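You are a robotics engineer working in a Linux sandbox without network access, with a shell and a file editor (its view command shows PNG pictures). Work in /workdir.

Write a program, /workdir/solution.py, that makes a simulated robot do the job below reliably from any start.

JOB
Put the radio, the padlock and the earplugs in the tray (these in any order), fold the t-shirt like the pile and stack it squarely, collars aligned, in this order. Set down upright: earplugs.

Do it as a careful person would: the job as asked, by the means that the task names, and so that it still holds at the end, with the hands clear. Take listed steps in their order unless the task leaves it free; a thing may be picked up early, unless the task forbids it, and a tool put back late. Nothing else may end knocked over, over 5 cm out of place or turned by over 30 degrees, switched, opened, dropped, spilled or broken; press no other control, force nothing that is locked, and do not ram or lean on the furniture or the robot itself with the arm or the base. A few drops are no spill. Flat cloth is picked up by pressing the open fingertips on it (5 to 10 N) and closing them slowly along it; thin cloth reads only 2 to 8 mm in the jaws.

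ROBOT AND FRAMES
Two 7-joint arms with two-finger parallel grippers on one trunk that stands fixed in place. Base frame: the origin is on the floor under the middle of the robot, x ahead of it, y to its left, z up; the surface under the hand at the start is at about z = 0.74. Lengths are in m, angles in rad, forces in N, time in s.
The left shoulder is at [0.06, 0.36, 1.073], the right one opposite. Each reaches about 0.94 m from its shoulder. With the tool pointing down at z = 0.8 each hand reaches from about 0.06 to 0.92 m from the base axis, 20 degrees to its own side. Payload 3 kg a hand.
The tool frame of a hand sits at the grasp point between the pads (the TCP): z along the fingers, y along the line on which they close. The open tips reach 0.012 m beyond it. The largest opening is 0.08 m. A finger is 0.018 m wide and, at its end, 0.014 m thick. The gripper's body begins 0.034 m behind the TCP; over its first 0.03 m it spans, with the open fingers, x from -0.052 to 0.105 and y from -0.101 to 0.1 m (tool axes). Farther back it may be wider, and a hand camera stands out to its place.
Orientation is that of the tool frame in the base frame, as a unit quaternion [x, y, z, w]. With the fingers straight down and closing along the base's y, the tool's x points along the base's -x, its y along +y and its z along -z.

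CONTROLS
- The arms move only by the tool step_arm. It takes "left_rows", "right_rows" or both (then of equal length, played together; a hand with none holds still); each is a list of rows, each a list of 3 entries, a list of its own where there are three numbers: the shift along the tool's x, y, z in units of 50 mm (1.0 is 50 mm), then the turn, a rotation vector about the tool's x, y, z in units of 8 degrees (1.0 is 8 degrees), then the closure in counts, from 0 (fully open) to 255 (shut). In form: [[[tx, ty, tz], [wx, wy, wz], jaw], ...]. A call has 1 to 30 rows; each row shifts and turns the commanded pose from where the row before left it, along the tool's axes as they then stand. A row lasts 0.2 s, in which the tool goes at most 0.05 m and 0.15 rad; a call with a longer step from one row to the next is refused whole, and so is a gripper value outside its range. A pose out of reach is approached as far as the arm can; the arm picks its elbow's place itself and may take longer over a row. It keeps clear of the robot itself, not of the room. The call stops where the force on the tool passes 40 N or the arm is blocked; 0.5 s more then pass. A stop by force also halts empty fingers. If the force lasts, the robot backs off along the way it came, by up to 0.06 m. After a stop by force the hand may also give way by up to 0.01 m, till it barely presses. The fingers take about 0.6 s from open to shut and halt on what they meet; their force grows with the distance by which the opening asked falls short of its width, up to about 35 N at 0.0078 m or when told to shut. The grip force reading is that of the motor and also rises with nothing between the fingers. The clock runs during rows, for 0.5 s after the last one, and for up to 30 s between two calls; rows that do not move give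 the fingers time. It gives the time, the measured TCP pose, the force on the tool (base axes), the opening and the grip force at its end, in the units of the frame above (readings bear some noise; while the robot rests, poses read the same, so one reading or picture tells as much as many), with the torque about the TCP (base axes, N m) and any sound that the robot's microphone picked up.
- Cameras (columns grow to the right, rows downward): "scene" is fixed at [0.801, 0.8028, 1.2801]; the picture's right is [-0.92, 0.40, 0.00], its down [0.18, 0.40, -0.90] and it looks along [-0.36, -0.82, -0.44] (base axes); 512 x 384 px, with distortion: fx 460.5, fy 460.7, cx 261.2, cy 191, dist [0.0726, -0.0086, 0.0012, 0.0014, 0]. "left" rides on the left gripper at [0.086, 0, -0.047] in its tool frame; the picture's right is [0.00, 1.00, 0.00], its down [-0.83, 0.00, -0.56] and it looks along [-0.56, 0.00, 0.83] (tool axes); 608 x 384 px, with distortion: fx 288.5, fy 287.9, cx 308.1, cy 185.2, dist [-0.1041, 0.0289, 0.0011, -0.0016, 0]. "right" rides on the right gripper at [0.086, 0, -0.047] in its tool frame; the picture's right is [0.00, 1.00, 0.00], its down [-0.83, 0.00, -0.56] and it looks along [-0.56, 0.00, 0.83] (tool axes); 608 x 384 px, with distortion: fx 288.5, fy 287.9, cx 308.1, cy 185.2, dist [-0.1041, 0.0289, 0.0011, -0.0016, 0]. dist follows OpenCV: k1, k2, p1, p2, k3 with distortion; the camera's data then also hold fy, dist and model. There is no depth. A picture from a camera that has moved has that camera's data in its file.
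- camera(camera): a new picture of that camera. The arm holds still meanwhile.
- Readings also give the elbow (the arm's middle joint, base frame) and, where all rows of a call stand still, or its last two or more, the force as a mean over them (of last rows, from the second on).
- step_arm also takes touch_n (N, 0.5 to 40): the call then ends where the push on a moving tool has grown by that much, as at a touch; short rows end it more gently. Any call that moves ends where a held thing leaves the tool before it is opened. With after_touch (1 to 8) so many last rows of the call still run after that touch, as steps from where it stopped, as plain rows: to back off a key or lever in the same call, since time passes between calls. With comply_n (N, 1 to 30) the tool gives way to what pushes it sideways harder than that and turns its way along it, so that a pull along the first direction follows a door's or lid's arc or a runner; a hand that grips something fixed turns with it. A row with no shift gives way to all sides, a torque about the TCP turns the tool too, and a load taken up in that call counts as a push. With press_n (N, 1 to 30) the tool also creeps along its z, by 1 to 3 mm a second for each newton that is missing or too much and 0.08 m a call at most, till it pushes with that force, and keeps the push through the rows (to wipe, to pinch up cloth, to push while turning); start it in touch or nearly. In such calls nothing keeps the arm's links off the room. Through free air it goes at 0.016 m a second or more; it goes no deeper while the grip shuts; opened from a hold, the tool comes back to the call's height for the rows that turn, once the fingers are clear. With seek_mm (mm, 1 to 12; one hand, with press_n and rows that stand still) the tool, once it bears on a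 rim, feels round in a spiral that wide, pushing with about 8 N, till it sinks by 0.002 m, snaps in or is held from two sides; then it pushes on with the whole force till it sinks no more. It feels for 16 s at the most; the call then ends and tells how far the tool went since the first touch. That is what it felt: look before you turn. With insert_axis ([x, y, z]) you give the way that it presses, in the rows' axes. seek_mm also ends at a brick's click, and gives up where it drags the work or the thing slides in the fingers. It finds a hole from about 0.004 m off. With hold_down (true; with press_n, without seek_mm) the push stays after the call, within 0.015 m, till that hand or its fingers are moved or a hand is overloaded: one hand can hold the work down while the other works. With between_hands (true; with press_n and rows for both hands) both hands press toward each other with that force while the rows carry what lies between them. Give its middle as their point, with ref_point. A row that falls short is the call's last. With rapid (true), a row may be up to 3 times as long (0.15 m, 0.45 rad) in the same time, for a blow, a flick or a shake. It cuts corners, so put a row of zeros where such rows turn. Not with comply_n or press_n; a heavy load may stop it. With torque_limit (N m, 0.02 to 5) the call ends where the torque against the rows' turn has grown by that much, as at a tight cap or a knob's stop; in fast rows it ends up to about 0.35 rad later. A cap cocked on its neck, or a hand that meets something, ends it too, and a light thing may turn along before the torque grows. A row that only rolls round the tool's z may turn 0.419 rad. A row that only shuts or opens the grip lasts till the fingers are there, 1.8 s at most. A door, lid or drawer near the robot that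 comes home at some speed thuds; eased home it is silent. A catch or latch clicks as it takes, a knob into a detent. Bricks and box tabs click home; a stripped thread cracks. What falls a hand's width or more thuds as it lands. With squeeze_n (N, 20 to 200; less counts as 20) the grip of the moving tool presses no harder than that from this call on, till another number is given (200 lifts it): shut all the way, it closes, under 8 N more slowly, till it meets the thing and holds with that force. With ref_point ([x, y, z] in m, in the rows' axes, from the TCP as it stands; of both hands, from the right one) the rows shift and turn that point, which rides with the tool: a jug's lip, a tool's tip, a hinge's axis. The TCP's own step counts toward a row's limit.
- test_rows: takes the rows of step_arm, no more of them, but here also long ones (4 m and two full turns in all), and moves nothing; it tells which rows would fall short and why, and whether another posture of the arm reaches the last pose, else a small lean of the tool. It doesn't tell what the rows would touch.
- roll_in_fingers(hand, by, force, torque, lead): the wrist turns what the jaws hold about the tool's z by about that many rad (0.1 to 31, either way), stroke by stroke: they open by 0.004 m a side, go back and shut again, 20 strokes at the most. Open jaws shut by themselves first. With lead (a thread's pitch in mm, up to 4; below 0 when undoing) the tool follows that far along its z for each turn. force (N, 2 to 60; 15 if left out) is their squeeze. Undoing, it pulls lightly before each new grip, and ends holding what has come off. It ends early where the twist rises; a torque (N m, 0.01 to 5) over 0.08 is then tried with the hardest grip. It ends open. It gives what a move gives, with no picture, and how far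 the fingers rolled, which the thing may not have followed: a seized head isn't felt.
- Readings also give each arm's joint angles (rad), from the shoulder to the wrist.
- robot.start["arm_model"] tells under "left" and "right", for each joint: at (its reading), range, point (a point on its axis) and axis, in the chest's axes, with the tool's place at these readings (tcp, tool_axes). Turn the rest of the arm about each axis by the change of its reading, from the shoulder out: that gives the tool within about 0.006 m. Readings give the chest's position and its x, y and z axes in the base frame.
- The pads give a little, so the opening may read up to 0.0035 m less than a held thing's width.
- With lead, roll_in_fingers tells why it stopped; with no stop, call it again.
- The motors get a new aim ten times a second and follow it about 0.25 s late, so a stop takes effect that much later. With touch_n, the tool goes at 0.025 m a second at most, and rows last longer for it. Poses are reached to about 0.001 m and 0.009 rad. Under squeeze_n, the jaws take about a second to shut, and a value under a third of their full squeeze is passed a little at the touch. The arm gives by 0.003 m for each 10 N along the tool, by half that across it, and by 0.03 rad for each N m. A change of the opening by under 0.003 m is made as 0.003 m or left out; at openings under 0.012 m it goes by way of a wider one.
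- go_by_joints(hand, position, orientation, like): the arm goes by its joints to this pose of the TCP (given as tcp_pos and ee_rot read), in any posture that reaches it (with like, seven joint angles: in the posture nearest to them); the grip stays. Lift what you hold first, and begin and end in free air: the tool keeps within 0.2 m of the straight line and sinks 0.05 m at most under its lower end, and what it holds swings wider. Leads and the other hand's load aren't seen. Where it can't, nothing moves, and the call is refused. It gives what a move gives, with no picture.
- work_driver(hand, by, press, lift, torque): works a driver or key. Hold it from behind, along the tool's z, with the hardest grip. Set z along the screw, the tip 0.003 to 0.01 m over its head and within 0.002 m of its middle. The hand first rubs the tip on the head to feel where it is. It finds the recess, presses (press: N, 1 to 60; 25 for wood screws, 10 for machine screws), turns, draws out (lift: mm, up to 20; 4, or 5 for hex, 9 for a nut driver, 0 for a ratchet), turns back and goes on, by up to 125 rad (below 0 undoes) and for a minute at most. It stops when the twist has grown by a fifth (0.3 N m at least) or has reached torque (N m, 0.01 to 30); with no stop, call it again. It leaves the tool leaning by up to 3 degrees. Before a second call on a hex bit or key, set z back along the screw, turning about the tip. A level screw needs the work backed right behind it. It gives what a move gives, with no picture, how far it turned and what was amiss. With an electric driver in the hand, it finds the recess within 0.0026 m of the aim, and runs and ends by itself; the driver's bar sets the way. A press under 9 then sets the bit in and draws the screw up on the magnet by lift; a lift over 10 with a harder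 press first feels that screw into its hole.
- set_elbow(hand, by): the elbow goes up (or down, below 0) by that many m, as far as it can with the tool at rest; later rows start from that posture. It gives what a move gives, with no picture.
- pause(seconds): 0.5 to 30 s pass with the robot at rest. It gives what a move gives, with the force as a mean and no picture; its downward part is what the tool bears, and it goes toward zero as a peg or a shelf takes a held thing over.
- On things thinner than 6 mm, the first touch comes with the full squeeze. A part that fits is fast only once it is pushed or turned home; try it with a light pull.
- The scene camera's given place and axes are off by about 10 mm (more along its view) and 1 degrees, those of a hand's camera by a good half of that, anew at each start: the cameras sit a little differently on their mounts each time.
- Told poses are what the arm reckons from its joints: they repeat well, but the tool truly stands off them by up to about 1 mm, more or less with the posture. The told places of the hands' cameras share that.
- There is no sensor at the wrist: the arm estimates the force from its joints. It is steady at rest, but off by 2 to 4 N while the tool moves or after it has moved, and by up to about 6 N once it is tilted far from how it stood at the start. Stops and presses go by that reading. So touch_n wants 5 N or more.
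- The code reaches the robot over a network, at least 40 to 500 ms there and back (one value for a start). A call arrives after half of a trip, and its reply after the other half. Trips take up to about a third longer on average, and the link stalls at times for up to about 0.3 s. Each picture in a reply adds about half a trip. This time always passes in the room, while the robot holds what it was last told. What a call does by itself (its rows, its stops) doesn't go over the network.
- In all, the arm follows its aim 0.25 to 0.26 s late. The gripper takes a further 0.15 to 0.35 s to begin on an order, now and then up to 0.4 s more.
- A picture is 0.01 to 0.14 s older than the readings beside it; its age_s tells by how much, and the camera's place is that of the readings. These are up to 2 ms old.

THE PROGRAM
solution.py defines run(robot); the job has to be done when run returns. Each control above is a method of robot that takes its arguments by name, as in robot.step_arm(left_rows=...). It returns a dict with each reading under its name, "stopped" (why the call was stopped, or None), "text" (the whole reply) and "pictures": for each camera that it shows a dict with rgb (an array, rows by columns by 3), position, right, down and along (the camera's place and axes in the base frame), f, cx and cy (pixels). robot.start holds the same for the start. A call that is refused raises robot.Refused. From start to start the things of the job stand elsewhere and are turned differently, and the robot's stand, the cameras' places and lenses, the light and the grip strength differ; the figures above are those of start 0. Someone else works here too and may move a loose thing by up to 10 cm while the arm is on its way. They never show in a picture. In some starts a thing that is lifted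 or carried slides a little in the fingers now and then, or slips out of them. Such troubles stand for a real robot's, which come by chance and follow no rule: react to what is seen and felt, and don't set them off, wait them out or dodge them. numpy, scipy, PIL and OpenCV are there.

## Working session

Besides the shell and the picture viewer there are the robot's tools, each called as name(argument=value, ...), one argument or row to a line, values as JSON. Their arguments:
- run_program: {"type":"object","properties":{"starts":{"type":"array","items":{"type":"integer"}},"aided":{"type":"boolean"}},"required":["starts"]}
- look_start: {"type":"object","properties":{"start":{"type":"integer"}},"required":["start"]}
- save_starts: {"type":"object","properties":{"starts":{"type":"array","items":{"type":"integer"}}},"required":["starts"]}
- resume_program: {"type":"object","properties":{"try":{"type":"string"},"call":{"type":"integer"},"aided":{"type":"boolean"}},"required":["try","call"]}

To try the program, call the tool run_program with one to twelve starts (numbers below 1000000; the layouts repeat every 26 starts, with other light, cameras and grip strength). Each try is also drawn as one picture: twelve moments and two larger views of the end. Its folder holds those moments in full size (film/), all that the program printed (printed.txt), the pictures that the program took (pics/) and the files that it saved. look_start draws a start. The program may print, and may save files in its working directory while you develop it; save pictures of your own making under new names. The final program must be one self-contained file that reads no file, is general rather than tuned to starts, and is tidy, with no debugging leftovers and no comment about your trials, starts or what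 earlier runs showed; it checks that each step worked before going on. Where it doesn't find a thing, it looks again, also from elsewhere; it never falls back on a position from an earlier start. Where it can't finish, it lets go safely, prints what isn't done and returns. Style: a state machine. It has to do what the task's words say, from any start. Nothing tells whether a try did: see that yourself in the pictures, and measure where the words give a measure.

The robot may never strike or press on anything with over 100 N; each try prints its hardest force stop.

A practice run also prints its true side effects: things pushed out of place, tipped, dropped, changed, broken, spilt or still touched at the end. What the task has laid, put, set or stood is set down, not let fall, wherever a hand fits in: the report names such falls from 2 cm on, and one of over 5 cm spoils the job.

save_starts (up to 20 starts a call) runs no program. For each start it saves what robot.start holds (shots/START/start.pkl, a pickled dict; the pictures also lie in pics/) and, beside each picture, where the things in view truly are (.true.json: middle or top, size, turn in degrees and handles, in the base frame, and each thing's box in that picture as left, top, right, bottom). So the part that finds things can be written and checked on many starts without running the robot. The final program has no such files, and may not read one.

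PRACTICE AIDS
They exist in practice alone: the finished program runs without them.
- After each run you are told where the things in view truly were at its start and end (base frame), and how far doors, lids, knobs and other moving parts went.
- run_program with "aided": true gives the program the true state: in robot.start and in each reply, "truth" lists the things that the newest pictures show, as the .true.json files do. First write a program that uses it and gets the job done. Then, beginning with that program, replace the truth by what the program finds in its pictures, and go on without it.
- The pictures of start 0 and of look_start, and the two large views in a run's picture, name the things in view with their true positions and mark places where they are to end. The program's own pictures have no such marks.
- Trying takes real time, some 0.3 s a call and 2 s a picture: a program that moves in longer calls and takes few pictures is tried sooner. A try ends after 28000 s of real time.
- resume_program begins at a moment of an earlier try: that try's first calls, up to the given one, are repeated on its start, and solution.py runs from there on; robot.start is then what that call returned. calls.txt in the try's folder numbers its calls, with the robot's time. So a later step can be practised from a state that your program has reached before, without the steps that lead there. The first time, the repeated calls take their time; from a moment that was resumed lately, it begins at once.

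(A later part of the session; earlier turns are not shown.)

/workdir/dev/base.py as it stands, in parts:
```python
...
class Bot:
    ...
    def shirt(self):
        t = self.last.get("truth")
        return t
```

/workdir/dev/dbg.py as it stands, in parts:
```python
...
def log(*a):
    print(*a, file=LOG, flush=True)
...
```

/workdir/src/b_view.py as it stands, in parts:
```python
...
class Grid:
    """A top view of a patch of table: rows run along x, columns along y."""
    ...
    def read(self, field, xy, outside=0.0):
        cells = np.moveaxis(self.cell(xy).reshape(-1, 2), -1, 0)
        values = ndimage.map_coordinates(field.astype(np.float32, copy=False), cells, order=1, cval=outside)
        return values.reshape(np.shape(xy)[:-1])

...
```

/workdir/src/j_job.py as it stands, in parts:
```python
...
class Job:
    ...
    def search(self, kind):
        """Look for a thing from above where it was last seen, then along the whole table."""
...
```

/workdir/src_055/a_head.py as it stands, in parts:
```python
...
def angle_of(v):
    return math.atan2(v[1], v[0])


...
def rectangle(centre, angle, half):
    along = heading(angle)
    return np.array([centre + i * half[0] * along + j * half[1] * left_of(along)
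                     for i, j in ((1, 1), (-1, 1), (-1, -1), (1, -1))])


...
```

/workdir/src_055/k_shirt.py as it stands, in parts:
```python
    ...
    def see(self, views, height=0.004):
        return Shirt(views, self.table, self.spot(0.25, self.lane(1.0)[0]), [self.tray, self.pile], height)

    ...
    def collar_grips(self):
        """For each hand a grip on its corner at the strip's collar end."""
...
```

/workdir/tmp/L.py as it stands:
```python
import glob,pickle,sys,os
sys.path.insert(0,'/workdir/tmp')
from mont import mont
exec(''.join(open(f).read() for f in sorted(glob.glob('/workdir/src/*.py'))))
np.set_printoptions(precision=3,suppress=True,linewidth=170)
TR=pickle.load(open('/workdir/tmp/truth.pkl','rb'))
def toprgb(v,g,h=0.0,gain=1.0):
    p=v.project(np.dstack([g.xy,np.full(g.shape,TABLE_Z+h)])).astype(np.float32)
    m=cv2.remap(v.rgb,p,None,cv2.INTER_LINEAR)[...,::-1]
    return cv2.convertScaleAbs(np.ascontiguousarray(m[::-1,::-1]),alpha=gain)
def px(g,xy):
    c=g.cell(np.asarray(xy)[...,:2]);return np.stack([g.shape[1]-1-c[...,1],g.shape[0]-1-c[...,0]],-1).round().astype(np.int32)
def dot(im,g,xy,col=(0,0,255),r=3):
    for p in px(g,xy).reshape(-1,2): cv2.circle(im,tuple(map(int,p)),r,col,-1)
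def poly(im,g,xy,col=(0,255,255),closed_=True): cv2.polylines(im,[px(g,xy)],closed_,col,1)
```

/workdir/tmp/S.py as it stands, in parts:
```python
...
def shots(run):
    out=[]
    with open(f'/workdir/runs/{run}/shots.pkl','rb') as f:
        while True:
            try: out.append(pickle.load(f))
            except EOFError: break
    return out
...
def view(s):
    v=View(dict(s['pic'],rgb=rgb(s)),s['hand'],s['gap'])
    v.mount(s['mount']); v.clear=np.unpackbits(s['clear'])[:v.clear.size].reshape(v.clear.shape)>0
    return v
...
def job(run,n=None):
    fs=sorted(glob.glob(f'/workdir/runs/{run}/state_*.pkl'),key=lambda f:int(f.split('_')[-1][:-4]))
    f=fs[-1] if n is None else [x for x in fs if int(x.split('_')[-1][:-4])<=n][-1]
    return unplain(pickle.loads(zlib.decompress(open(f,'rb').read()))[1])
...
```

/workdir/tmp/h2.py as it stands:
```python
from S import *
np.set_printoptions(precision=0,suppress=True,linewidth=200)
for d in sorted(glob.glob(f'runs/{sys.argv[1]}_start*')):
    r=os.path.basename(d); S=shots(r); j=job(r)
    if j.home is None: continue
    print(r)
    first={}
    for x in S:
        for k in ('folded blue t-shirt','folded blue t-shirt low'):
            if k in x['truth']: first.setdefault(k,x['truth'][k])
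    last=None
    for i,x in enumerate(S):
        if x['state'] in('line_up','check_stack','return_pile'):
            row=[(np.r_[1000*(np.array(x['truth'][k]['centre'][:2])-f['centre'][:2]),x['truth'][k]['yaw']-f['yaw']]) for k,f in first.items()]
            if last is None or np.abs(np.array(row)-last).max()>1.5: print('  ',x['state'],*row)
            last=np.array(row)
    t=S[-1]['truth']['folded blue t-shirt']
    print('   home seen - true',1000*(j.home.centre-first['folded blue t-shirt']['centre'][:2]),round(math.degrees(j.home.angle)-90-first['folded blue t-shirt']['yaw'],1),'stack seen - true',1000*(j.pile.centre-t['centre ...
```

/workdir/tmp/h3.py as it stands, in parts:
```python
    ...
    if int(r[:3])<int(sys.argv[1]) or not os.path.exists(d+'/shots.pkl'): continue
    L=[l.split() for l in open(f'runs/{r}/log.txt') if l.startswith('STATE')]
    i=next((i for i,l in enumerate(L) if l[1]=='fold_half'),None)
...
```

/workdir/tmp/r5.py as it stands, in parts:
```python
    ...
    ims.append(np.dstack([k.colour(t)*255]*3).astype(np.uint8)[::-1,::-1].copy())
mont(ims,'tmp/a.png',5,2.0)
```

View /workdir/tmp/a1.png

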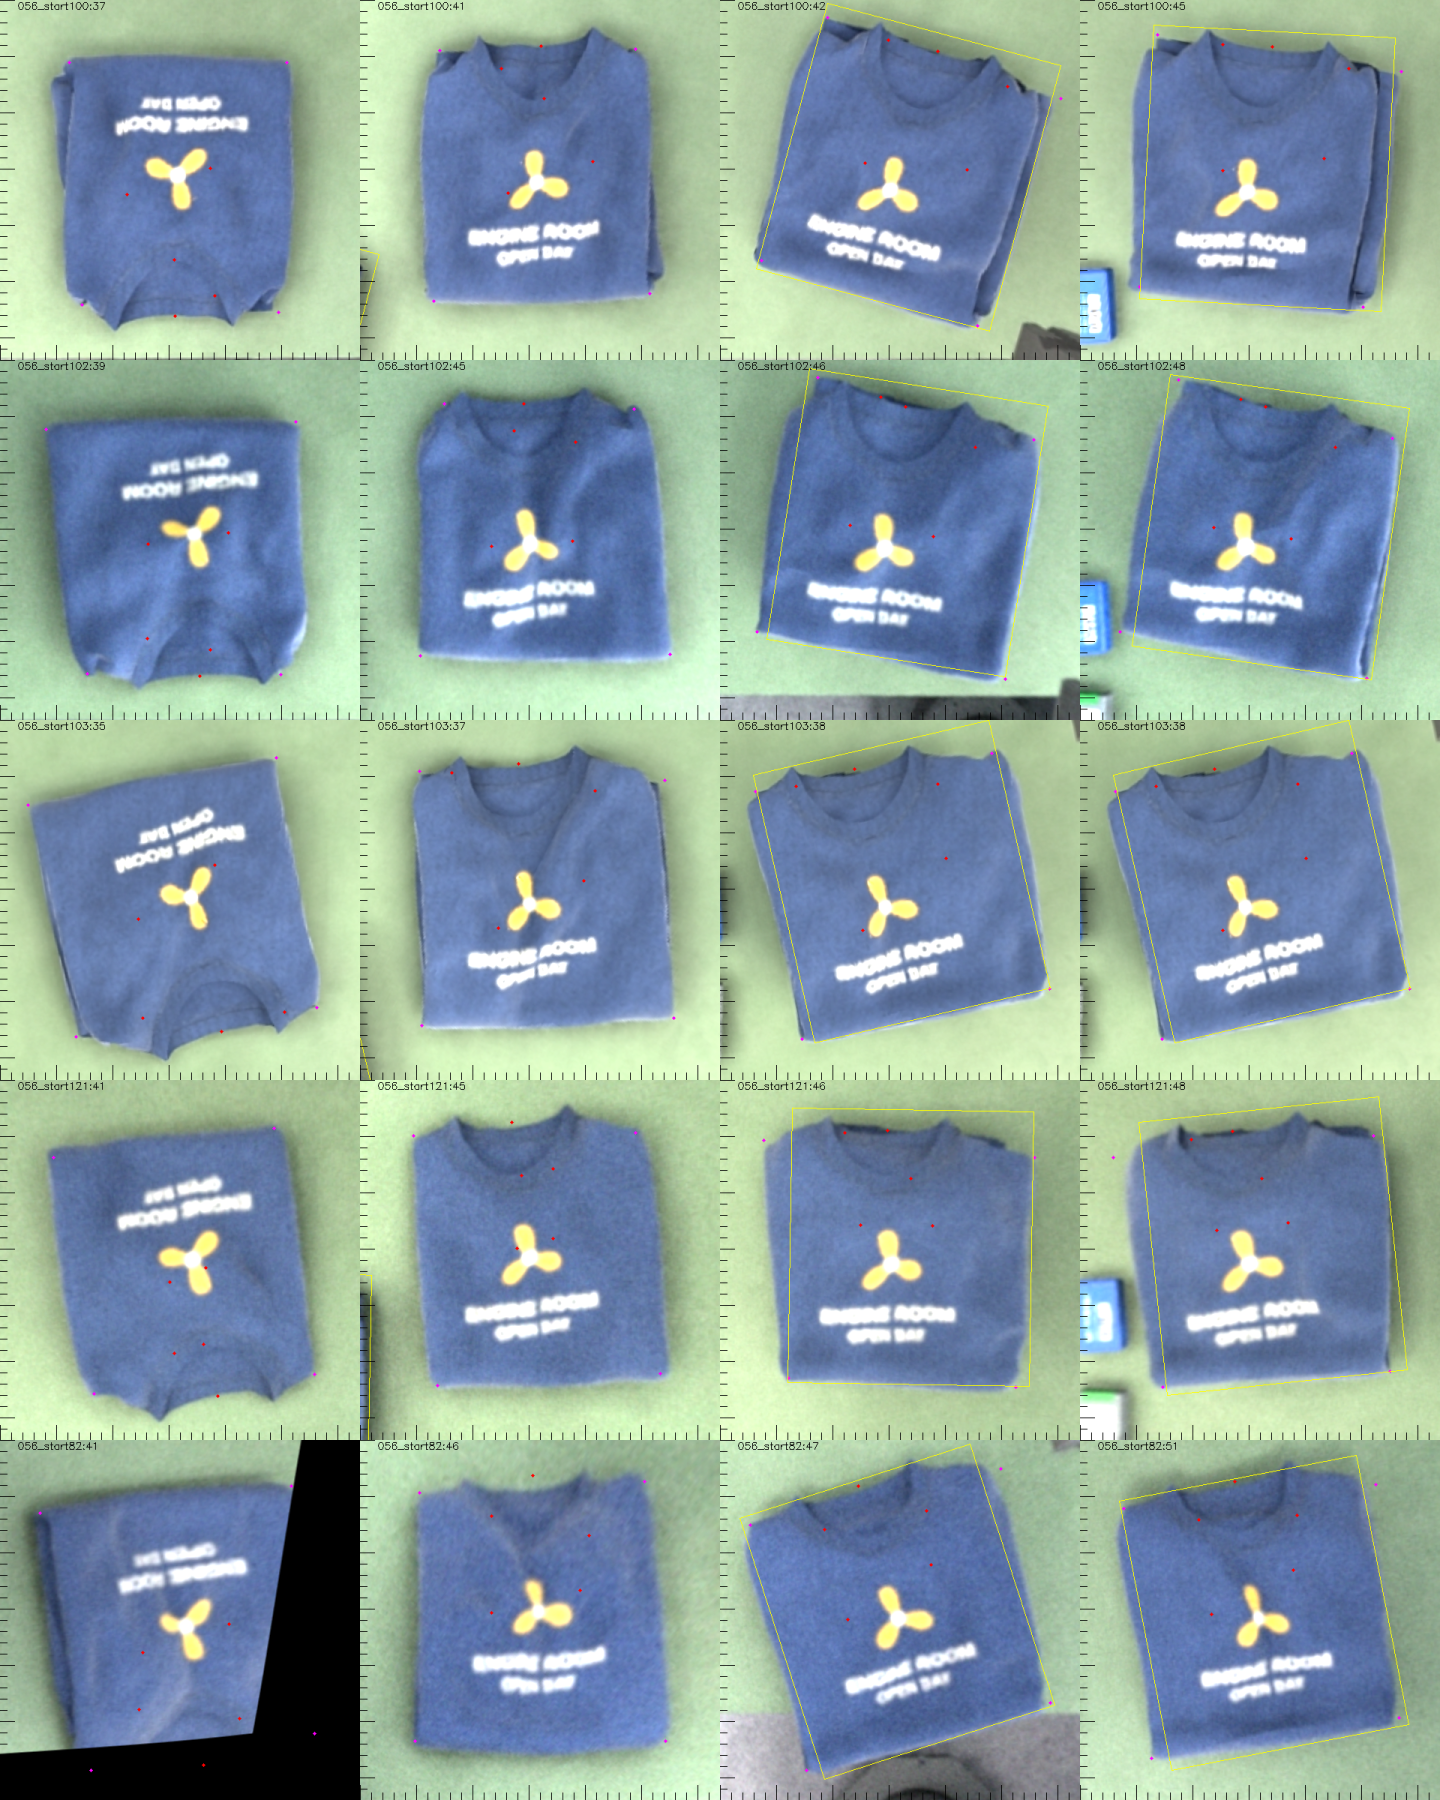

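View /workdir/tmp/a2.png

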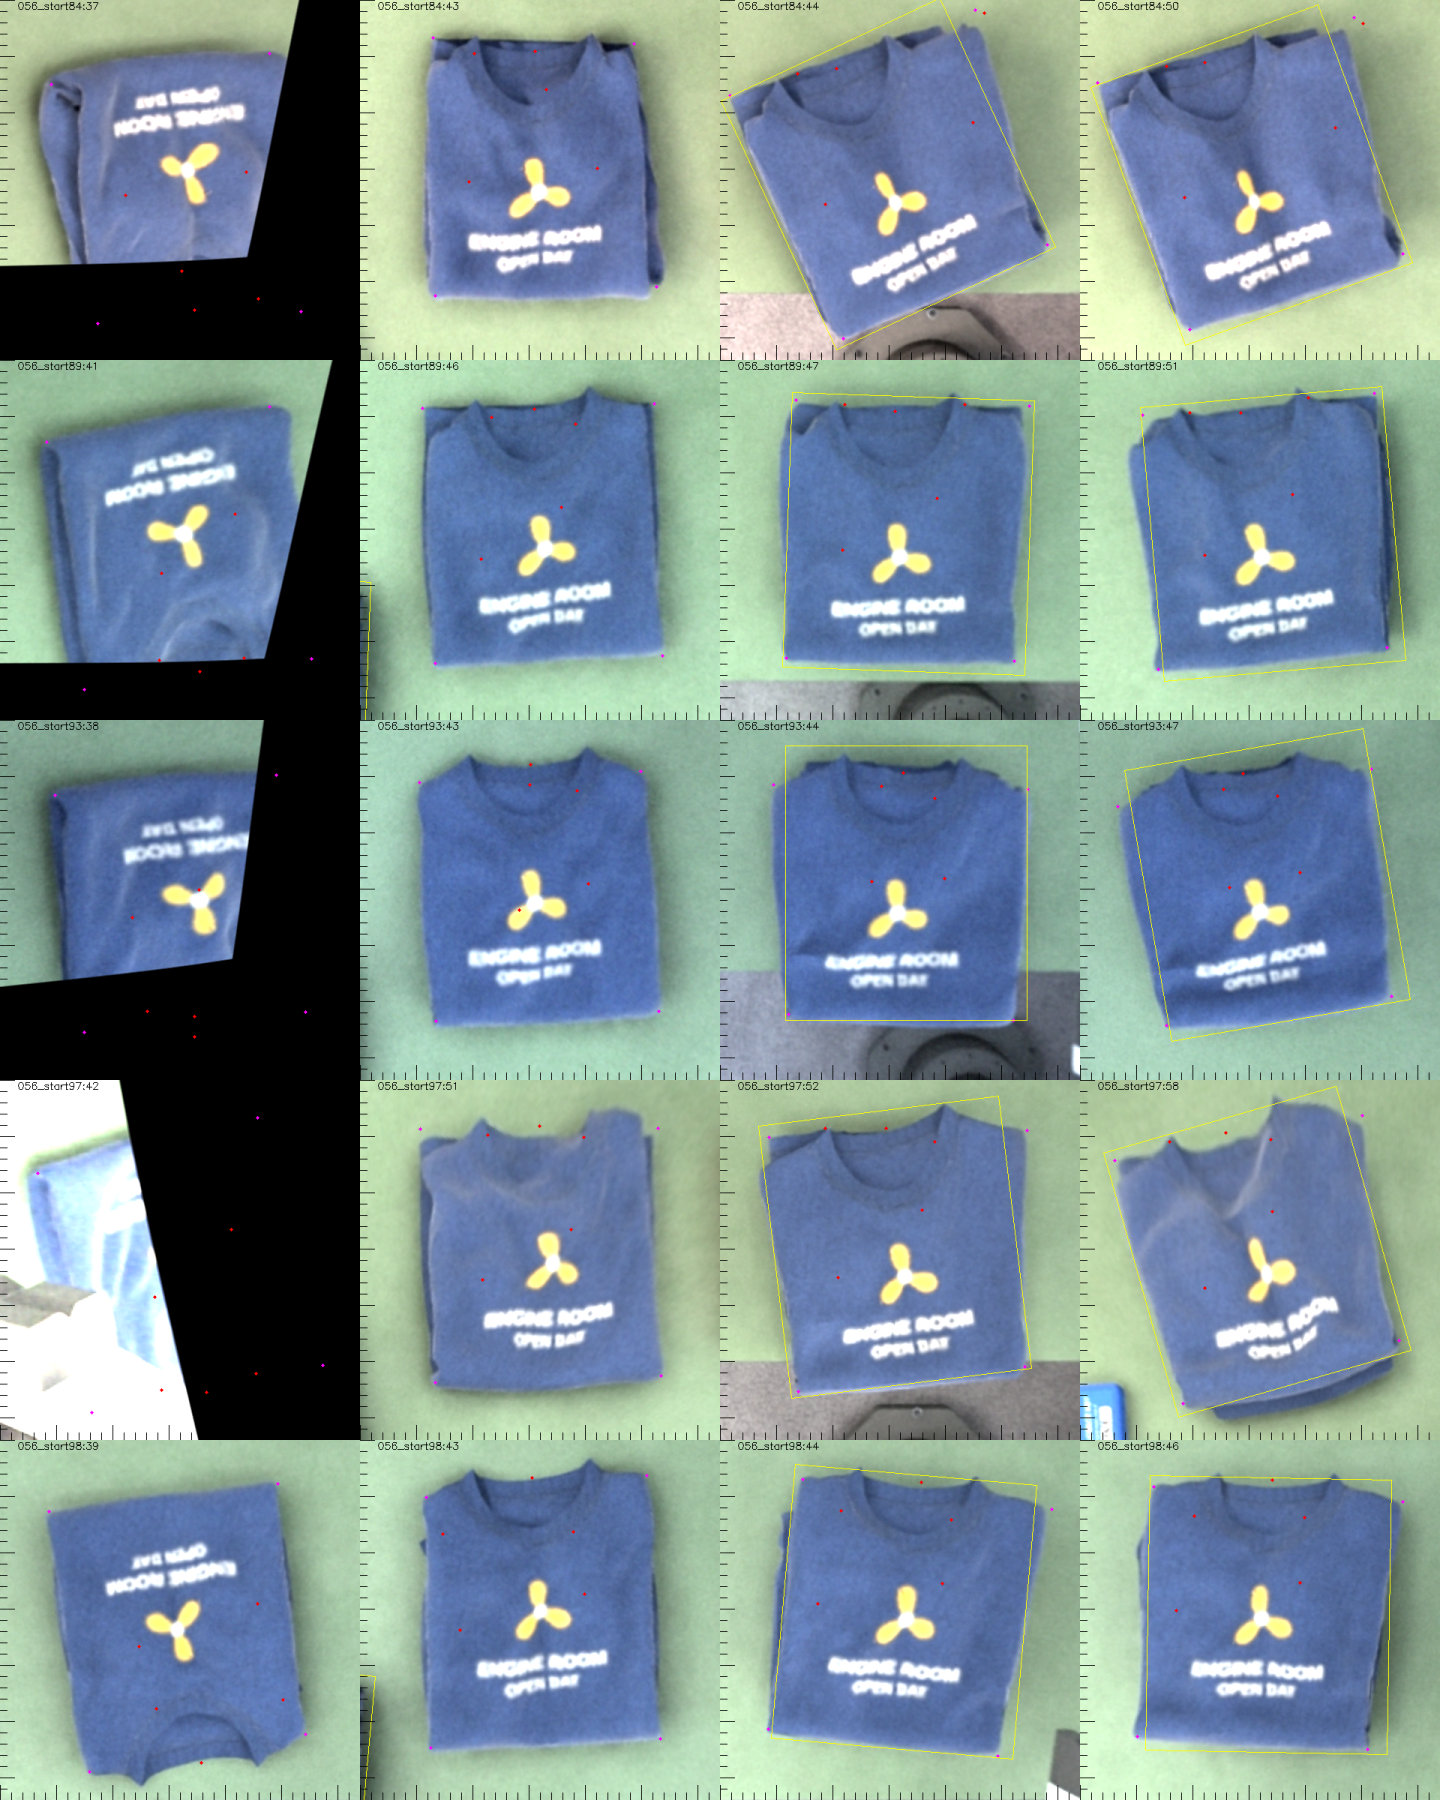

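```bash
cd /workdir; export PYTHONPATH=$PYTHONPATH:tmp; cat > tmp/c1.py <<'E'
from S import *
import re
ims=[]
for d in sorted(glob.glob('runs/056_*')+glob.glob('runs/053_*')):
    run=d[5:];L=open(d+'/log.txt').read()
    m=re.search(r'STATE fold_half after #(\d+)',L)
    if not m: continue
    n=int(m.group(1));j=job(run,n);S=[x for x in shots(run) if x['n'] in (n-1,n)]
    gaps=re.findall(r' g([\d.]+) ',[l for l in L[m.end():].split('\n') if 'press_n' in l][0])
    j.shirt=j.see([view(x) for x in S],0.012);grips=j.collar_grips()
    c=(grips['left'][0][:2]+grips['right'][0][:2])/2-(0.01,0)
    g=Grid(c-(0.06,0.135),c+(0.07,0.135),0.0006)
    v=[view(x) for x in S];im=toprgb(v[0],g,0.006);im2=toprgb(v[1],g,0.006);im[:,im.shape[1]//2:]=im2[:,im.shape[1]//2:]
    im=cv2.convertScaleAbs(im,alpha=170/max(40,np.median(im[120:,150:300,0])))
    poly(im,g,j.shirt.outline,(0,255,0))
    for h,(p,out) in grips.items():
        for s in (-0.007,0.037): poly(im,g,rectangle(p[:2]+s*out,angle_of(out),(0.007,0.009)),(0,0,255))
    cv2.putText(im,run+str(gaps),(3,14),0,0.5,(0,0,0),1);ims.append(im[:215,:448])
while len(ims)%3: ims.append(np.zeros_like(ims[0]))
cv2.imwrite('tmp/a.png',np.vstack([np.hstack(ims[i:i+3]) for i in range(0,len(ims),3)]))
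E
python3 tmp/c1.py; for s in 103 121 82 89; do grep -A9 "STATE fold_half" runs/056_start$s/log.txt | cut -c1-150; done
```

```text
STATE fold_half after #130 cpu 28.1
  #131 [258.7|1923] step n=8 {'rapid': True} l:[0.681 0.069 0.798] g29.7 F[-1. -1. -2.] r:[ 0.692 -0.114  0.8  ] g30.4 F[ 0. -1.  2.] 
  #132 [259.8|1929] step n=2  l:[0.682 0.068 0.762] g29.7 F[-2. -2. -1.] r:[ 0.696 -0.118  0.763] g30.4 F[0. 1. 4.] 
  #133 [263.4|1973] step n=11 {'press_n': 7} l:[0.672 0.057 0.757] g3.1 F[-2.  0.  7.] r:[ 0.683 -0.11   0.758] g1.0 F[1. 0. 7.] 
  #134 [264.6|1987] step n=2  r:[ 0.683 -0.11   0.778] g0.8 F[-0.  0.  3.] 
  #135 [265.7|2000] step n=2 {'rapid': True} r:[ 0.695 -0.117  0.779] g38.8 F[-1. -2.  3.] 
  #136 [266.8|2013] step n=1  r:[ 0.695 -0.118  0.762] g38.8 F[0. 1. 5.] 
  #137 [269.7|2047] step n=11 {'press_n': 8} r:[ 0.68  -0.107  0.758] g3.4 F[-0. -1.  7.] 
  #138 [275.6|2146] step n=24  l:[0.263 0.025 0.767] g3.1 F[-1. -0. -1.] r:[ 0.286 -0.152  0.771] g3.4 F[1. 1. 5.] 
  #139 [276.9|2178] step n=3  l:[0.264 0.026 0.771] g30.1 F[-0. -1. -2.] r:[ 0.285 -0.152  0.774] g30.2 F[1. 0. 3.] 
STATE fold_half after #161 cpu 21.0
  #162 [287.1|1897] step n=8 {'rapid': True} l:[0.624 0.113 0.799] g29.7 F[ 2. -0. -0.] r:[ 0.643 -0.072  0.8  ] g29.9 F[ 0. -1. -0.] 
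  #163 [288.3|1903] step n=2  l:[0.626 0.111 0.762] g29.7 F[ 1. -1. -0.] r:[ 0.643 -0.071  0.763] g29.9 F[-1.  0.  1.] 
  #164 [291.2|1939] step n=11 {'press_n': 7} l:[0.616 0.101 0.758] g4.4 F[1. 1. 7.] r:[ 0.632 -0.062  0.758] g0.4 F[-0. -1.  7.] 
  #165 [292.2|1954] step n=2  r:[ 0.631 -0.062  0.775] g0.0 F[-0. -1. -1.] 
  #166 [293.2|1969] step n=2 {'rapid': True} r:[ 0.643 -0.07   0.781] g39.2 F[-0. -1.  0.] 
  #167 [294.1|1983] step n=1  r:[ 0.644 -0.071  0.762] g39.2 F[-1.  0.  1.] 
  #168 [296.9|2039] step n=11 {'press_n': 8} r:[ 0.63  -0.059  0.757] g3.5 F[-0. -3.  9.] 
  #169 [302.4|2141] step n=24  l:[0.222 0.068 0.771] g4.4 F[1. 1. 2.] r:[ 0.238 -0.103  0.771] g3.3 F[-0. -1.  0.] 
  #170 [303.6|2166] step n=3  l:[0.222 0.069 0.775] g30.4 F[-0.  0. -1.] r:[ 0.239 -0.103  0.775] g30.4 F[-0. -1. -1.] 
STATE fold_half after #157 cpu 19.6
  #158 [336.5|2114] step n=7 {'rapid': True} l:[0.805 0.101 0.799] g29.7 F[1. 1. 1.] r:[ 0.799 -0.077  0.8  ] g29.7 F[ 0. -0.  0.] 
  #159 [338.0|2124] step n=2  l:[0.806 0.1   0.763] g29.7 F[-1.  1. -1.] r:[ 0.8   -0.076  0.761] g29.7 F[0. 0. 1.] 
  #160 [341.2|2186] step n=11 {'press_n': 7} l:[0.796 0.09  0.757] g3.0 F[1. 2. 8.] r:[ 0.789 -0.066  0.757] g0.0 F[-0. -1.  9.] 
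  #161 [342.6|2208] step n=2  r:[ 0.788 -0.067  0.775] g0.0 F[-0.  0.  0.] 
  #162 [344.0|2226] step n=2 {'rapid': True} r:[ 0.799 -0.074  0.78 ] g39.0 F[1. 1. 0.] 
  #163 [345.3|2244] step n=1  r:[ 0.8   -0.075  0.763] g39.0 F[-1.  1.  0.] 
  #164 [348.4|2293] step n=11 {'press_n': 8} r:[ 0.785 -0.063  0.758] g3.5 F[ 1. -1.  8.] 
  #165 [354.6|2388] step n=25  l:[0.403 0.084 0.769] g3.0 F[2. 1. 0.] r:[ 0.422 -0.084  0.77 ] g3.5 F[0. 1. 1.] 
  #166 [356.1|2413] step n=3  l:[0.403 0.084 0.773] g30.0 F[ 3.  1. -1.] r:[ 0.422 -0.084  0.774] g30.5 F[0. 0. 0.] 
STATE fold_half after #158 cpu 20.7
  #159 [335.0|2234] step n=8 {'rapid': True} l:[0.793 0.093 0.804] g29.6 F[-1.  0.  2.] r:[ 0.784 -0.07   0.802] g30.6 F[-0.  0.  1.] 
  #160 [337.6|2259] step n=2  l:[0.792 0.096 0.758] g29.8 F[1. 0. 0.] r:[ 0.785 -0.07   0.759] g29.6 F[-0. -2.  1.] 
  #161 [340.8|2307] step n=11 {'press_n': 7} l:[0.782 0.088 0.758] g3.9 F[0. 2. 7.] r:[ 0.775 -0.062  0.758] g0.0 F[ 2. -2.  8.] 
  #162 [342.3|2328] step n=2  r:[ 0.773 -0.061  0.776] g0.0 F[-1.  1. -1.] 
  #163 [343.7|2346] step n=2 {'rapid': True} r:[ 0.786 -0.072  0.78 ] g39.0 F[-1. -0.  1.] 
  #164 [345.0|2365] step n=1  r:[ 0.786 -0.071  0.763] g39.0 F[ 0. -1. -1.] 
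  #165 [348.2|2414] step n=11 {'press_n': 8} r:[ 0.772 -0.061  0.758] g3.5 F[-0. -2.  8.] 
  #166 [354.1|2519] step n=24  l:[0.363 0.078 0.768] g3.8 F[-0.  1. -0.] r:[ 0.38  -0.08   0.769] g3.0 F[0. 0. 1.] 
  #167 [355.6|2547] step n=3  l:[0.363 0.077 0.772] g29.8 F[-0.  2.  0.] r:[ 0.38  -0.08   0.772] g29.9 F[ 0. -2.  0.] 
```

View /workdir/tmp/a.png

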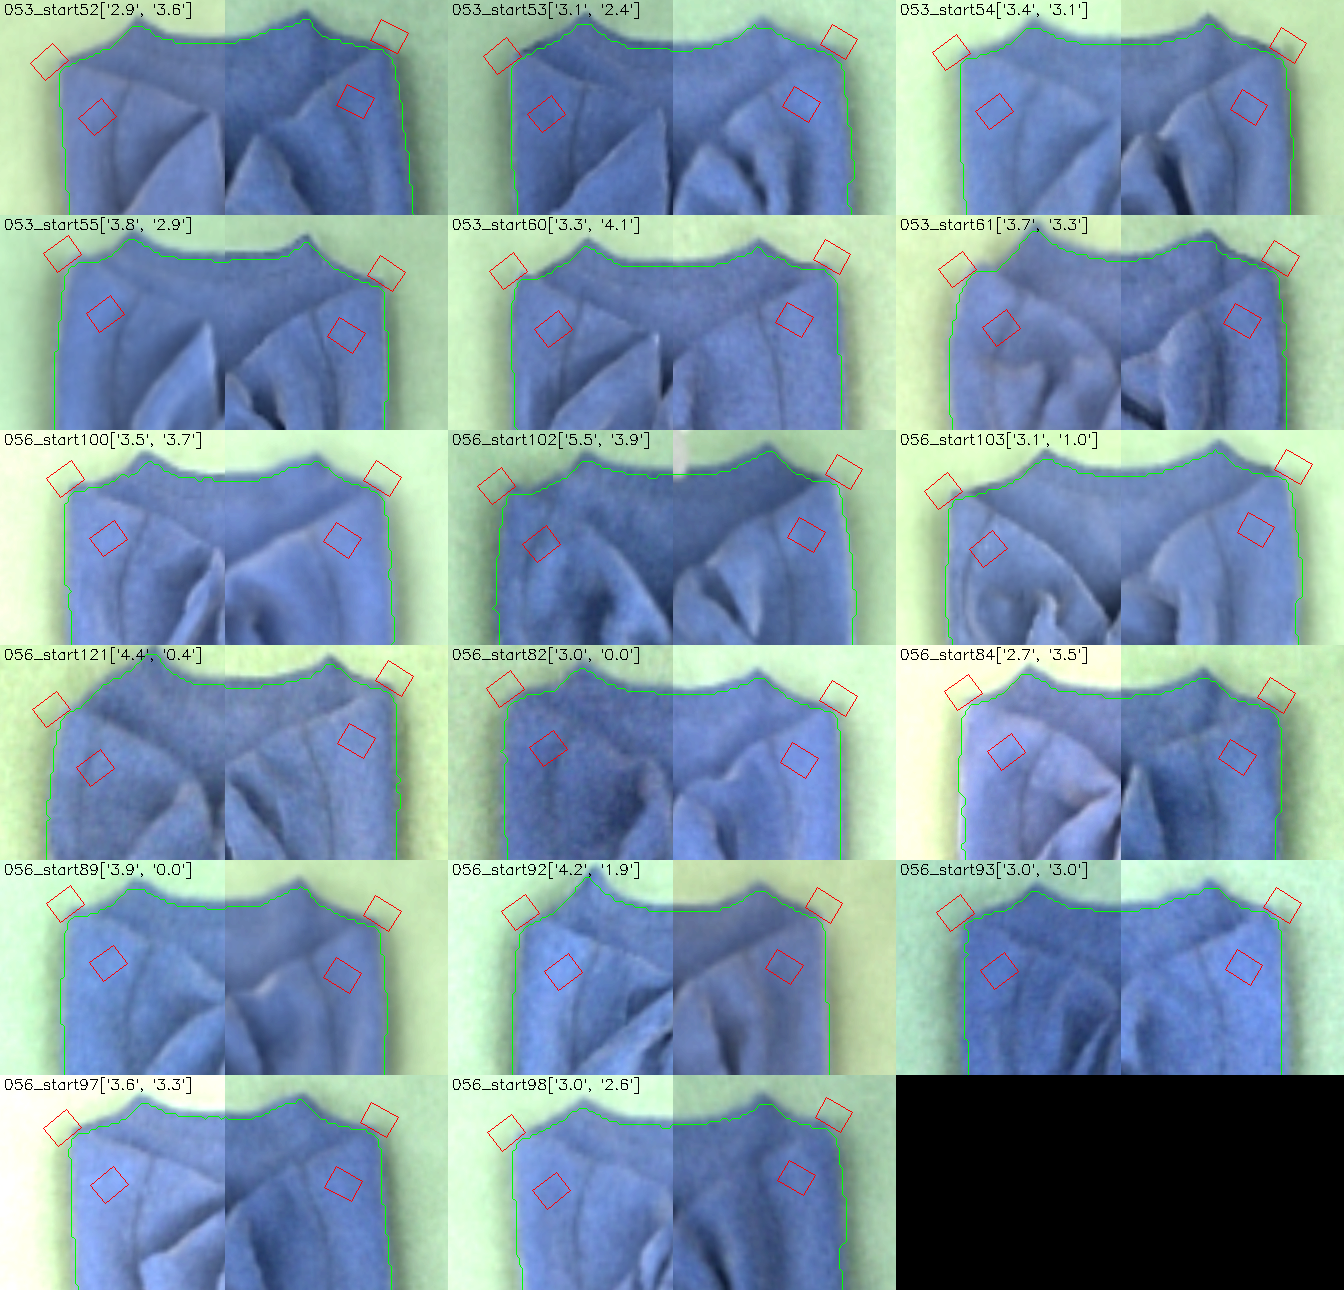

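```bash
cd /workdir; export PYTHONPATH=$PYTHONPATH:tmp; for s in 89 100 82 84; do echo == $s; awk '/^STATE/{st=$0} {a[NR]=$0} /passed its/{print st; print a[NR-2]; print a[NR-1]; print $0; getline; print}' runs/056_start$s/log.txt | cut -c1-200; done; python3 tmp/h2.py 056; awk '/^STATE stack/{c=1} c' runs/056_start84/log.txt | head -40 | cut -c1-330
```

```text
== 89
STATE return_pile after #219 cpu 25.6
  #222 [481.7|3335] step n=2  l:[0.4   0.282 0.794] g79.4 F[-1.  2.  0.] 
  #223 [484.1|3345] step n=1 {'touch_n': 11} l:[0.399 0.281 0.759] g79.4 F[ 2.  2. -1.] 
  #224 [486.0|3363] step n=18  l:[0.435 0.28  0.761] g79.4 F[1. 2. 0.] stopped in row 5 (left hand): the force on the tool passed its limit a
  #225 [488.0|3378] step n=5  l:[0.414 0.28  0.909] g79.4 F[ 1.  1. -1.] 
STATE return_pile after #227 cpu 25.9
  #230 [497.8|3393] step n=2  l:[0.418 0.278 0.796] g79.4 F[ 0.  2. -0.] 
  #231 [501.0|3406] step n=1 {'touch_n': 11} l:[0.419 0.278 0.759] g79.4 F[ 1. -0. -1.] 
  #232 [505.2|3466] step n=17  l:[0.61  0.276 0.759] g79.4 F[ 1.  2. -0.] stopped in row 17 (left hand): the force on the tool passed its limit 
  #233 [507.2|3479] step n=5  l:[0.59  0.276 0.91 ] g79.4 F[-1.  2. -1.] 
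== 100
STATE return_pile after #186 cpu 23.1
  #189 [364.6|2978] step n=2  l:[0.397 0.408 0.794] g79.6 F[ 0. -0. -1.] 
  #190 [367.4|2999] step n=1 {'touch_n': 11} l:[0.397 0.407 0.76 ] g79.6 F[-0.  1.  0.] 
  #191 [370.1|3052] step n=12  l:[0.491 0.367 0.76 ] g79.6 F[ 2.  2. -2.] stopped in row 11 (left hand): the force on the tool passed its limit 
  #192 [371.8|3071] step n=5  l:[0.472 0.374 0.91 ] g79.6 F[ 0.  2. -1.] 
== 82
STATE return_pile after #220 cpu 24.2
  #223 [494.6|3265] step n=2  l:[0.384 0.179 0.794] g79.5 F[ 0.  2. -1.] 
  #224 [496.9|3273] step n=1 {'touch_n': 11} l:[0.384 0.179 0.76 ] g79.5 F[1. 0. 1.] 
  #225 [500.3|3323] step n=19  l:[0.515 0.202 0.762] g79.5 F[ 0. -1. -1.] stopped in row 12 (left hand): the force on the tool passed its limit 
  #226 [502.2|3337] step n=5  l:[0.495 0.197 0.91 ] g79.5 F[-0.  1. -0.] 
== 84
STATE return_pile after #213 cpu 26.0
  #216 [397.8|3122] step n=2  l:[0.368 0.21  0.794] g79.8 F[ 1. -1.  1.] 
  #217 [399.7|3133] step n=1 {'touch_n': 11} l:[0.368 0.21  0.76 ] g79.8 F[ 2. -2.  2.] 
  #218 [401.5|3163] step n=22  l:[0.417 0.227 0.76 ] g79.8 F[-0. -2.  1.] stopped in row 6 (left hand): the force on the tool passed its limit a
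  #219 [403.0|3176] step n=5  l:[0.398 0.22  0.91 ] g79.8 F[ 0. -2.  1.] 
STATE return_pile after #221 cpu 26.3
  #224 [409.4|3186] step n=2  l:[0.402 0.217 0.794] g79.8 F[-1. -2.  2.] 
  #225 [411.3|3193] step n=1 {'touch_n': 11} l:[0.403 0.217 0.759] g79.8 F[ 2. -1.  2.] 
  #226 [415.6|3264] step n=20  l:[0.613 0.289 0.759] g79.8 F[-0. -1. -0.] stopped in row 19 (left hand): the force on the tool passed its limit 
  #227 [417.1|3275] step n=5  l:[0.594 0.282 0.91 ] g79.8 F[ 1. -0. -1.] 
056_start100
   line_up [0. 0. 0.] [0. 0. 0.]
   line_up [-161. -156.   -9.] [-162. -156.   -9.]
   return_pile [ -82. -171.    0.] [ -89. -172.    0.]
   return_pile [  -7. -174.    3.] [ -15. -172.    4.]
   return_pile [2. 7. 3.] [-7.  3.  4.]
   home seen - true [-5.  2.] -1.7 stack seen - true [-8.  5.] -2.4
056_start102
   line_up [0. 0. 0.] [0. 0. 0.]
   line_up [-129.  -90.    1.] [-131.  -92.    1.]
   return_pile [ -11. -111.    3.] [ -20. -110.    4.]
   return_pile [9. 1. 2.] [-1. -4.  4.]
   home seen - true [-4. -1.] -1.9 stack seen - true [-5.  6.] -3.4
056_start103
   line_up [0. 0. 0.] [0. 0. 0.]
   home seen - true [-6. -1.] -1.6 stack seen - true [-10.  -2.] -1.4
056_start121
   line_up [0. 0. 0.] [0. 0. 0.]
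   line_up [ -41. -107.   -3.] [ -41. -112.   -4.]
   return_pile [   7. -102.    3.] [   4. -102.    2.]
   return_pile [-1.  3.  4.] [-4. -1.  4.]
   home seen - true [-5. -2.] -1.4 stack seen - true [-8.  9.] -2.6
056_start82
   line_up [0. 0. 0.] [0. 0. 0.]
   line_up [-48.  -5.   0.] [-46.  -6.   0.]
   line_up [-214. -221.   -8.] [-216. -221.   -8.]
   return_pile [-117. -194.   -3.] [-122. -198.   -2.]
   return_pile [  -5. -150.    2.] [ -12. -156.    3.]
   return_pile [-31. -12. -19.] [-35. -22. -17.]
   return_pile [ 11.  -4. -15.] [  7. -13. -13.]
   home seen - true [-4.  1.] -1.9 stack seen - true [-2.  6.] -2.2
056_start84
   line_up [0. 0. 0.] [0. 0. 0.]
   line_up [-46.  -3.   1.] [-45.  -3.   0.]
   line_up [-88.  -6.   0.] [-86.  -5.   0.]
   line_up [-274. -141.    0.] [-276. -143.   -1.]
   return_pile [-244. -132.   -1.] [-250. -134.   -1.]
   return_pile [-51. -62.   1.] [-58. -66.   1.]
   return_pile [-24. -53.   1.] [-31. -56.   1.]
   return_pile [-31.   4.  -7.] [-37.  -5.  -5.]
   return_pile [15. 15. -5.] [ 9.  4. -3.]
   home seen - true [-0.  2.] -1.5 stack seen - true [-0. -2.] -4.1
056_start89
   line_up [0. 0. 0.] [0. 0. 0.]
   line_up [-57.  -3.   0.] [-57.  -3.   0.]
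   line_up [-213. -117.   -9.] [-218. -127.   -9.]
   return_pile [-192. -115.   -6.] [-202. -123.   -7.]
   return_pile [ -17. -102.    2.] [ -26. -102.    2.]
   return_pile [ 30. -89.   4.] [ 20. -89.   5.]
   return_pile [10. 16. -2.] [2. 7. 0.]
   home seen - true [-4.  1.] -2.0 stack seen - true [-1.  4.] 1.0
056_start93
   line_up [0. 0. 0.] [0. 0. 0.]
   line_up [-56.  -8.   1.] [-55.  -7.   1.]
   line_up [-242. -177.   -6.] [-246. -184.   -6.]
   return_pile [   6. -173.    3.] [  -2. -172.    3.]
   return_pile [-17.   8.   3.] [-25.   3.   5.]
   return_pile [16. 16.  4.] [ 9. 11.  6.]
   home seen - true [-2.  2.] -1.8 stack seen - true [-9.  8.] -2.3
056_start97
   line_up [0. 0. 0.] [0. 0. 0.]
   line_up [-78. -16.  -1.] [-76. -15.   0.]
   line_up [-136.  -26.   -1.] [-133.  -26.    0.]
   line_up [-196. -301.   -6.] [-192. -304.   -4.]
   line_up [-244. -307.   -7.] [-240. -311.   -6.]
   return_pile [ -91. -295.    1.] [ -98. -298.    2.]
   return_pile [-121.  -19.  -10.] [-127.  -36.   -7.]
   return_pile [-21. -14.  -2.] [-28. -27.   0.]
   return_pile [-24.  12.  -1.] [-31.  -3.   2.]
   return_pile [ 5. 22.  2.] [-2.  7.  5.]
   home seen - true [-8. -3.] -2.0 stack seen - true [-17.  -5.] -1.6
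056_start98
   line_up [0. 0. 0.] [0. 0. 0.]
   line_up [-52. -34.  -1.] [-51. -36.  -2.]
   return_pile [  3. -36.   3.] [ -4. -34.   2.]
   return_pile [5. 8. 3.] [-2.  5.  3.]
   home seen - true [-5.  1.] -1.0 stack seen - true [-0.  4.] -2.7
STATE stack after #196 cpu 25.0
  #197 [354.9|2728] step n=4 {'rapid': True} l:[0.618 0.073 0.991] g80.0 F[0. 0. 0.] r:[ 0.619 -0.165  0.989] g79.8 F[ 2. -1. -0.] 
  #198 [356.1|2730] step n=3 {'rapid': True} l:[0.594 0.028 0.801] g47.0 F[ 0. -0.  3.] r:[ 0.596 -0.125  0.803] g46.7 F[ 2. -2.  1.] 
  #199 [357.1|2746] step n=2  l:[0.595 0.031 0.762] g46.9 F[-1. -1.  5.] r:[ 0.596 -0.128  0.762] g46.5 F[ 1. -1.  6.] 
  #200 [360.4|2814] step n=11 {'press_n': 8} l:[0.618 0.03  0.761] g7.4 F[-2. -1.  7.] r:[ 0.619 -0.127  0.763] g8.7 F[-0. -2.  8.] 
  #201 [363.2|2873] step n=11  l:[0.718 0.035 1.014] g7.2 F[-0. -2. -1.] r:[ 0.719 -0.127  1.014] g6.8 F[1. 0. 1.] 
  #202 [367.8|2936] step n=16  l:[0.588 0.386 1.017] g7.2 F[-1. -2.  2.] r:[0.648 0.235 1.02 ] g3.9 F[ 1. -1.  1.] 
  #203 [373.4|3026] step n=18  l:[0.384 0.301 0.813] g7.2 F[ 1. -2.  1.] r:[0.446 0.151 0.813] g4.0 F[ 2. -1.  3.] 
  #204 [375.3|3055] step n=3  l:[0.384 0.302 0.816] g40.1 F[ 2.  1. -0.] r:[0.446 0.152 0.816] g40.0 F[ 2. -2. -0.] 
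  #205 [377.7|3071] step n=5  l:[0.385 0.301 0.94 ] g40.1 F[2. 0. 1.] r:[0.445 0.152 0.94 ] g40.0 F[ 1. -0.  1.] 
STATE check_stack after #205 cpu 25.5
  #206 [380.1|3075] go_b n= {'hand': 'right'} l:[0.385 0.3   0.94 ] g40.1 F[1. 1. 0.] r:[ 0.42 -0.32  1.08] g40.0 F[ 1.  0. -1.] 
  #207 [382.9|3080] go_b n= {'hand': 'left'} l:[0.499 0.286 1.119] g40.1 F[1. 1. 2.] r:[ 0.42 -0.32  1.08] g40.0 F[ 2. -1. -1.] 
  #208 look left shot 44
   SHIRT -> tuck_in [[0.595, 0.346, 0.051], [0.649, 0.18, 0.023], [0.552, 0.19, 0.061], [0.479, 0.321, 0.064], [0.6, 0.311, 0.048]] open 0.3 top 0.817 c [0.501, 0.255] PILE [([0.506, 0.265], -65.0), ([0.512, 0.271], -68.0)]
   area 0.0529 sheet (array([0.58 , 0.003]), array([0.47 , 0.352]), 0.03) packet (array([ 0.699, -0.047]), array([0.232, 0.203]), np.float64(0.011)) pile (array([0.503, 0.259]), array([0.232, 0.221]), np.float64(0.37)) goal (array([0.508, 0.265]), array([0.227, 0.201]), np.float64(0.396)) False
STATE tuck_in after #208 cpu 25.7
  #209 [384.9|3084] step n=5 {'rapid': True} l:[0.623 0.148 0.91 ] g2.3 F[ 1. -0. -0.] 
  #210 [389.3|3107] step n=19  l:[0.619 0.157 0.91 ] g2.3 F[ 1. -0. -1.] 
  #211 [390.8|3110] step n=1  l:[0.619 0.158 0.91 ] g79.8 F[ 1.  1. -0.] 
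STATE check_stack after #211 cpu 25.8
  #212 [392.6|3113] go_b n= {'hand': 'left'} l:[0.495 0.28  1.12 ] g79.8 F[ 2. -1.  1.] r:[ 0.42 -0.32  1.08] g40.0 F[ 2. -0.  0.] 
  #213 look left shot 45
   SHIRT -> return_pile [[0.595, 0.346, 0.051], [0.649, 0.182, 0.022], [0.552, 0.19, 0.061], [0.479, 0.321, 0.064], [0.6, 0.311, 0.048]] open 0.3 top 0.817 c [0.501, 0.255] PILE [([0.506, 0.265], -65.0), ([0.512, 0.271], -68.0)]
   area 0.0532 sheet (array([0.58 , 0.003]), array([0.47 , 0.352]), 0.03) packet (array([ 0.699, -0.047]), array([0.232, 0.203]), np.float64(0.011)) pile (array([0.503, 0.26 ]), array([0.232, 0.218]), np.float64(0.358)) goal (array([0.508, 0.265]), array([0.227, 0.201]), np.float64(0.396)) True
STATE return_pile after #213 cpu 26.0
  #214 [395.9|3120] go_b n= {'hand': 'left'} l:[0.357 0.205 0.91 ] g79.8 F[0. 0. 2.] r:[ 0.42 -0.32  1.08] g40.0 F[ 2. -0.  0.] 
  #215 [396.8|3121] step n=2 {'rapid': True} l:[0.368 0.209 0.841] g79.8 F[ 0. -0. -1.] 
  #216 [397.8|3122] step n=2  l:[0.368 0.21  0.794] g79.8 F[ 1. -1.  1.] 
  #217 [399.7|3133] step n=1 {'touch_n': 11} l:[0.368 0.21  0.76 ] g79.8 F[ 2. -2.  2.] 
  #218 [401.5|3163] step n=22  l:[0.417 0.227 0.76 ] g79.8 F[-0. -2.  1.] stopped in row 6 (left hand): the force on the tool passed its limit a
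  #219 [403.0|3176] step n=5  l:[0.398 0.22  0.91 ] g79.8 F[ 0. -2.  1.] 
  #220 [405.1|3178] go_b n= {'hand': 'left'} l:[0.514 0.264 1.12 ] g79.8 F[1. 0. 1.] r:[ 0.42 -0.32  1.08] g40.0 F[ 2. -1.  1.] 
  #221 look left shot 46
   SHIRT -> return_pile [[0.627, 0.355, 0.051], [0.679, 0.189, 0.021], [0.584, 0.198, 0.06], [0.512, 0.331, 0.064], [0.632, 0.319, 0.048]] open 0.3 top 0.817 c [0.532, 0.265] PILE [([0.536, 0.274], -66.0), ([0.538, 0.28], -68.0)]
   area 0.0532 sheet (array([0.58 , 0.003]), array([0.47 , 0.352]), 0.03) packet (array([ 0.699, -0.047]), array([0.232, 0.203]), np.float64(0.011)) pile (array([0.535, 0.267]), array([0.225, 0.217]), np.float64(0.357)) goal (array([0.508, 0.265]), array([0.227, 0.201]), np.float64(0.396)) True
STATE return_pile after #221 cpu 26.3
  #222 [407.5|3183] go_b n= {'hand': 'left'} l:[0.391 0.213 0.91 ] g79.8 F[ 0. -3.  1.] r:[ 0.42 -0.32  1.08] g40.0 F[ 2. -1.  2.] 
  #223 [408.4|3184] step n=2 {'rapid': True} l:[0.403 0.218 0.84 ] g79.8 F[1. 1. 2.] 
  #224 [409.4|3186] step n=2  l:[0.402 0.217 0.794] g79.8 F[-1. -2.  2.] 
```

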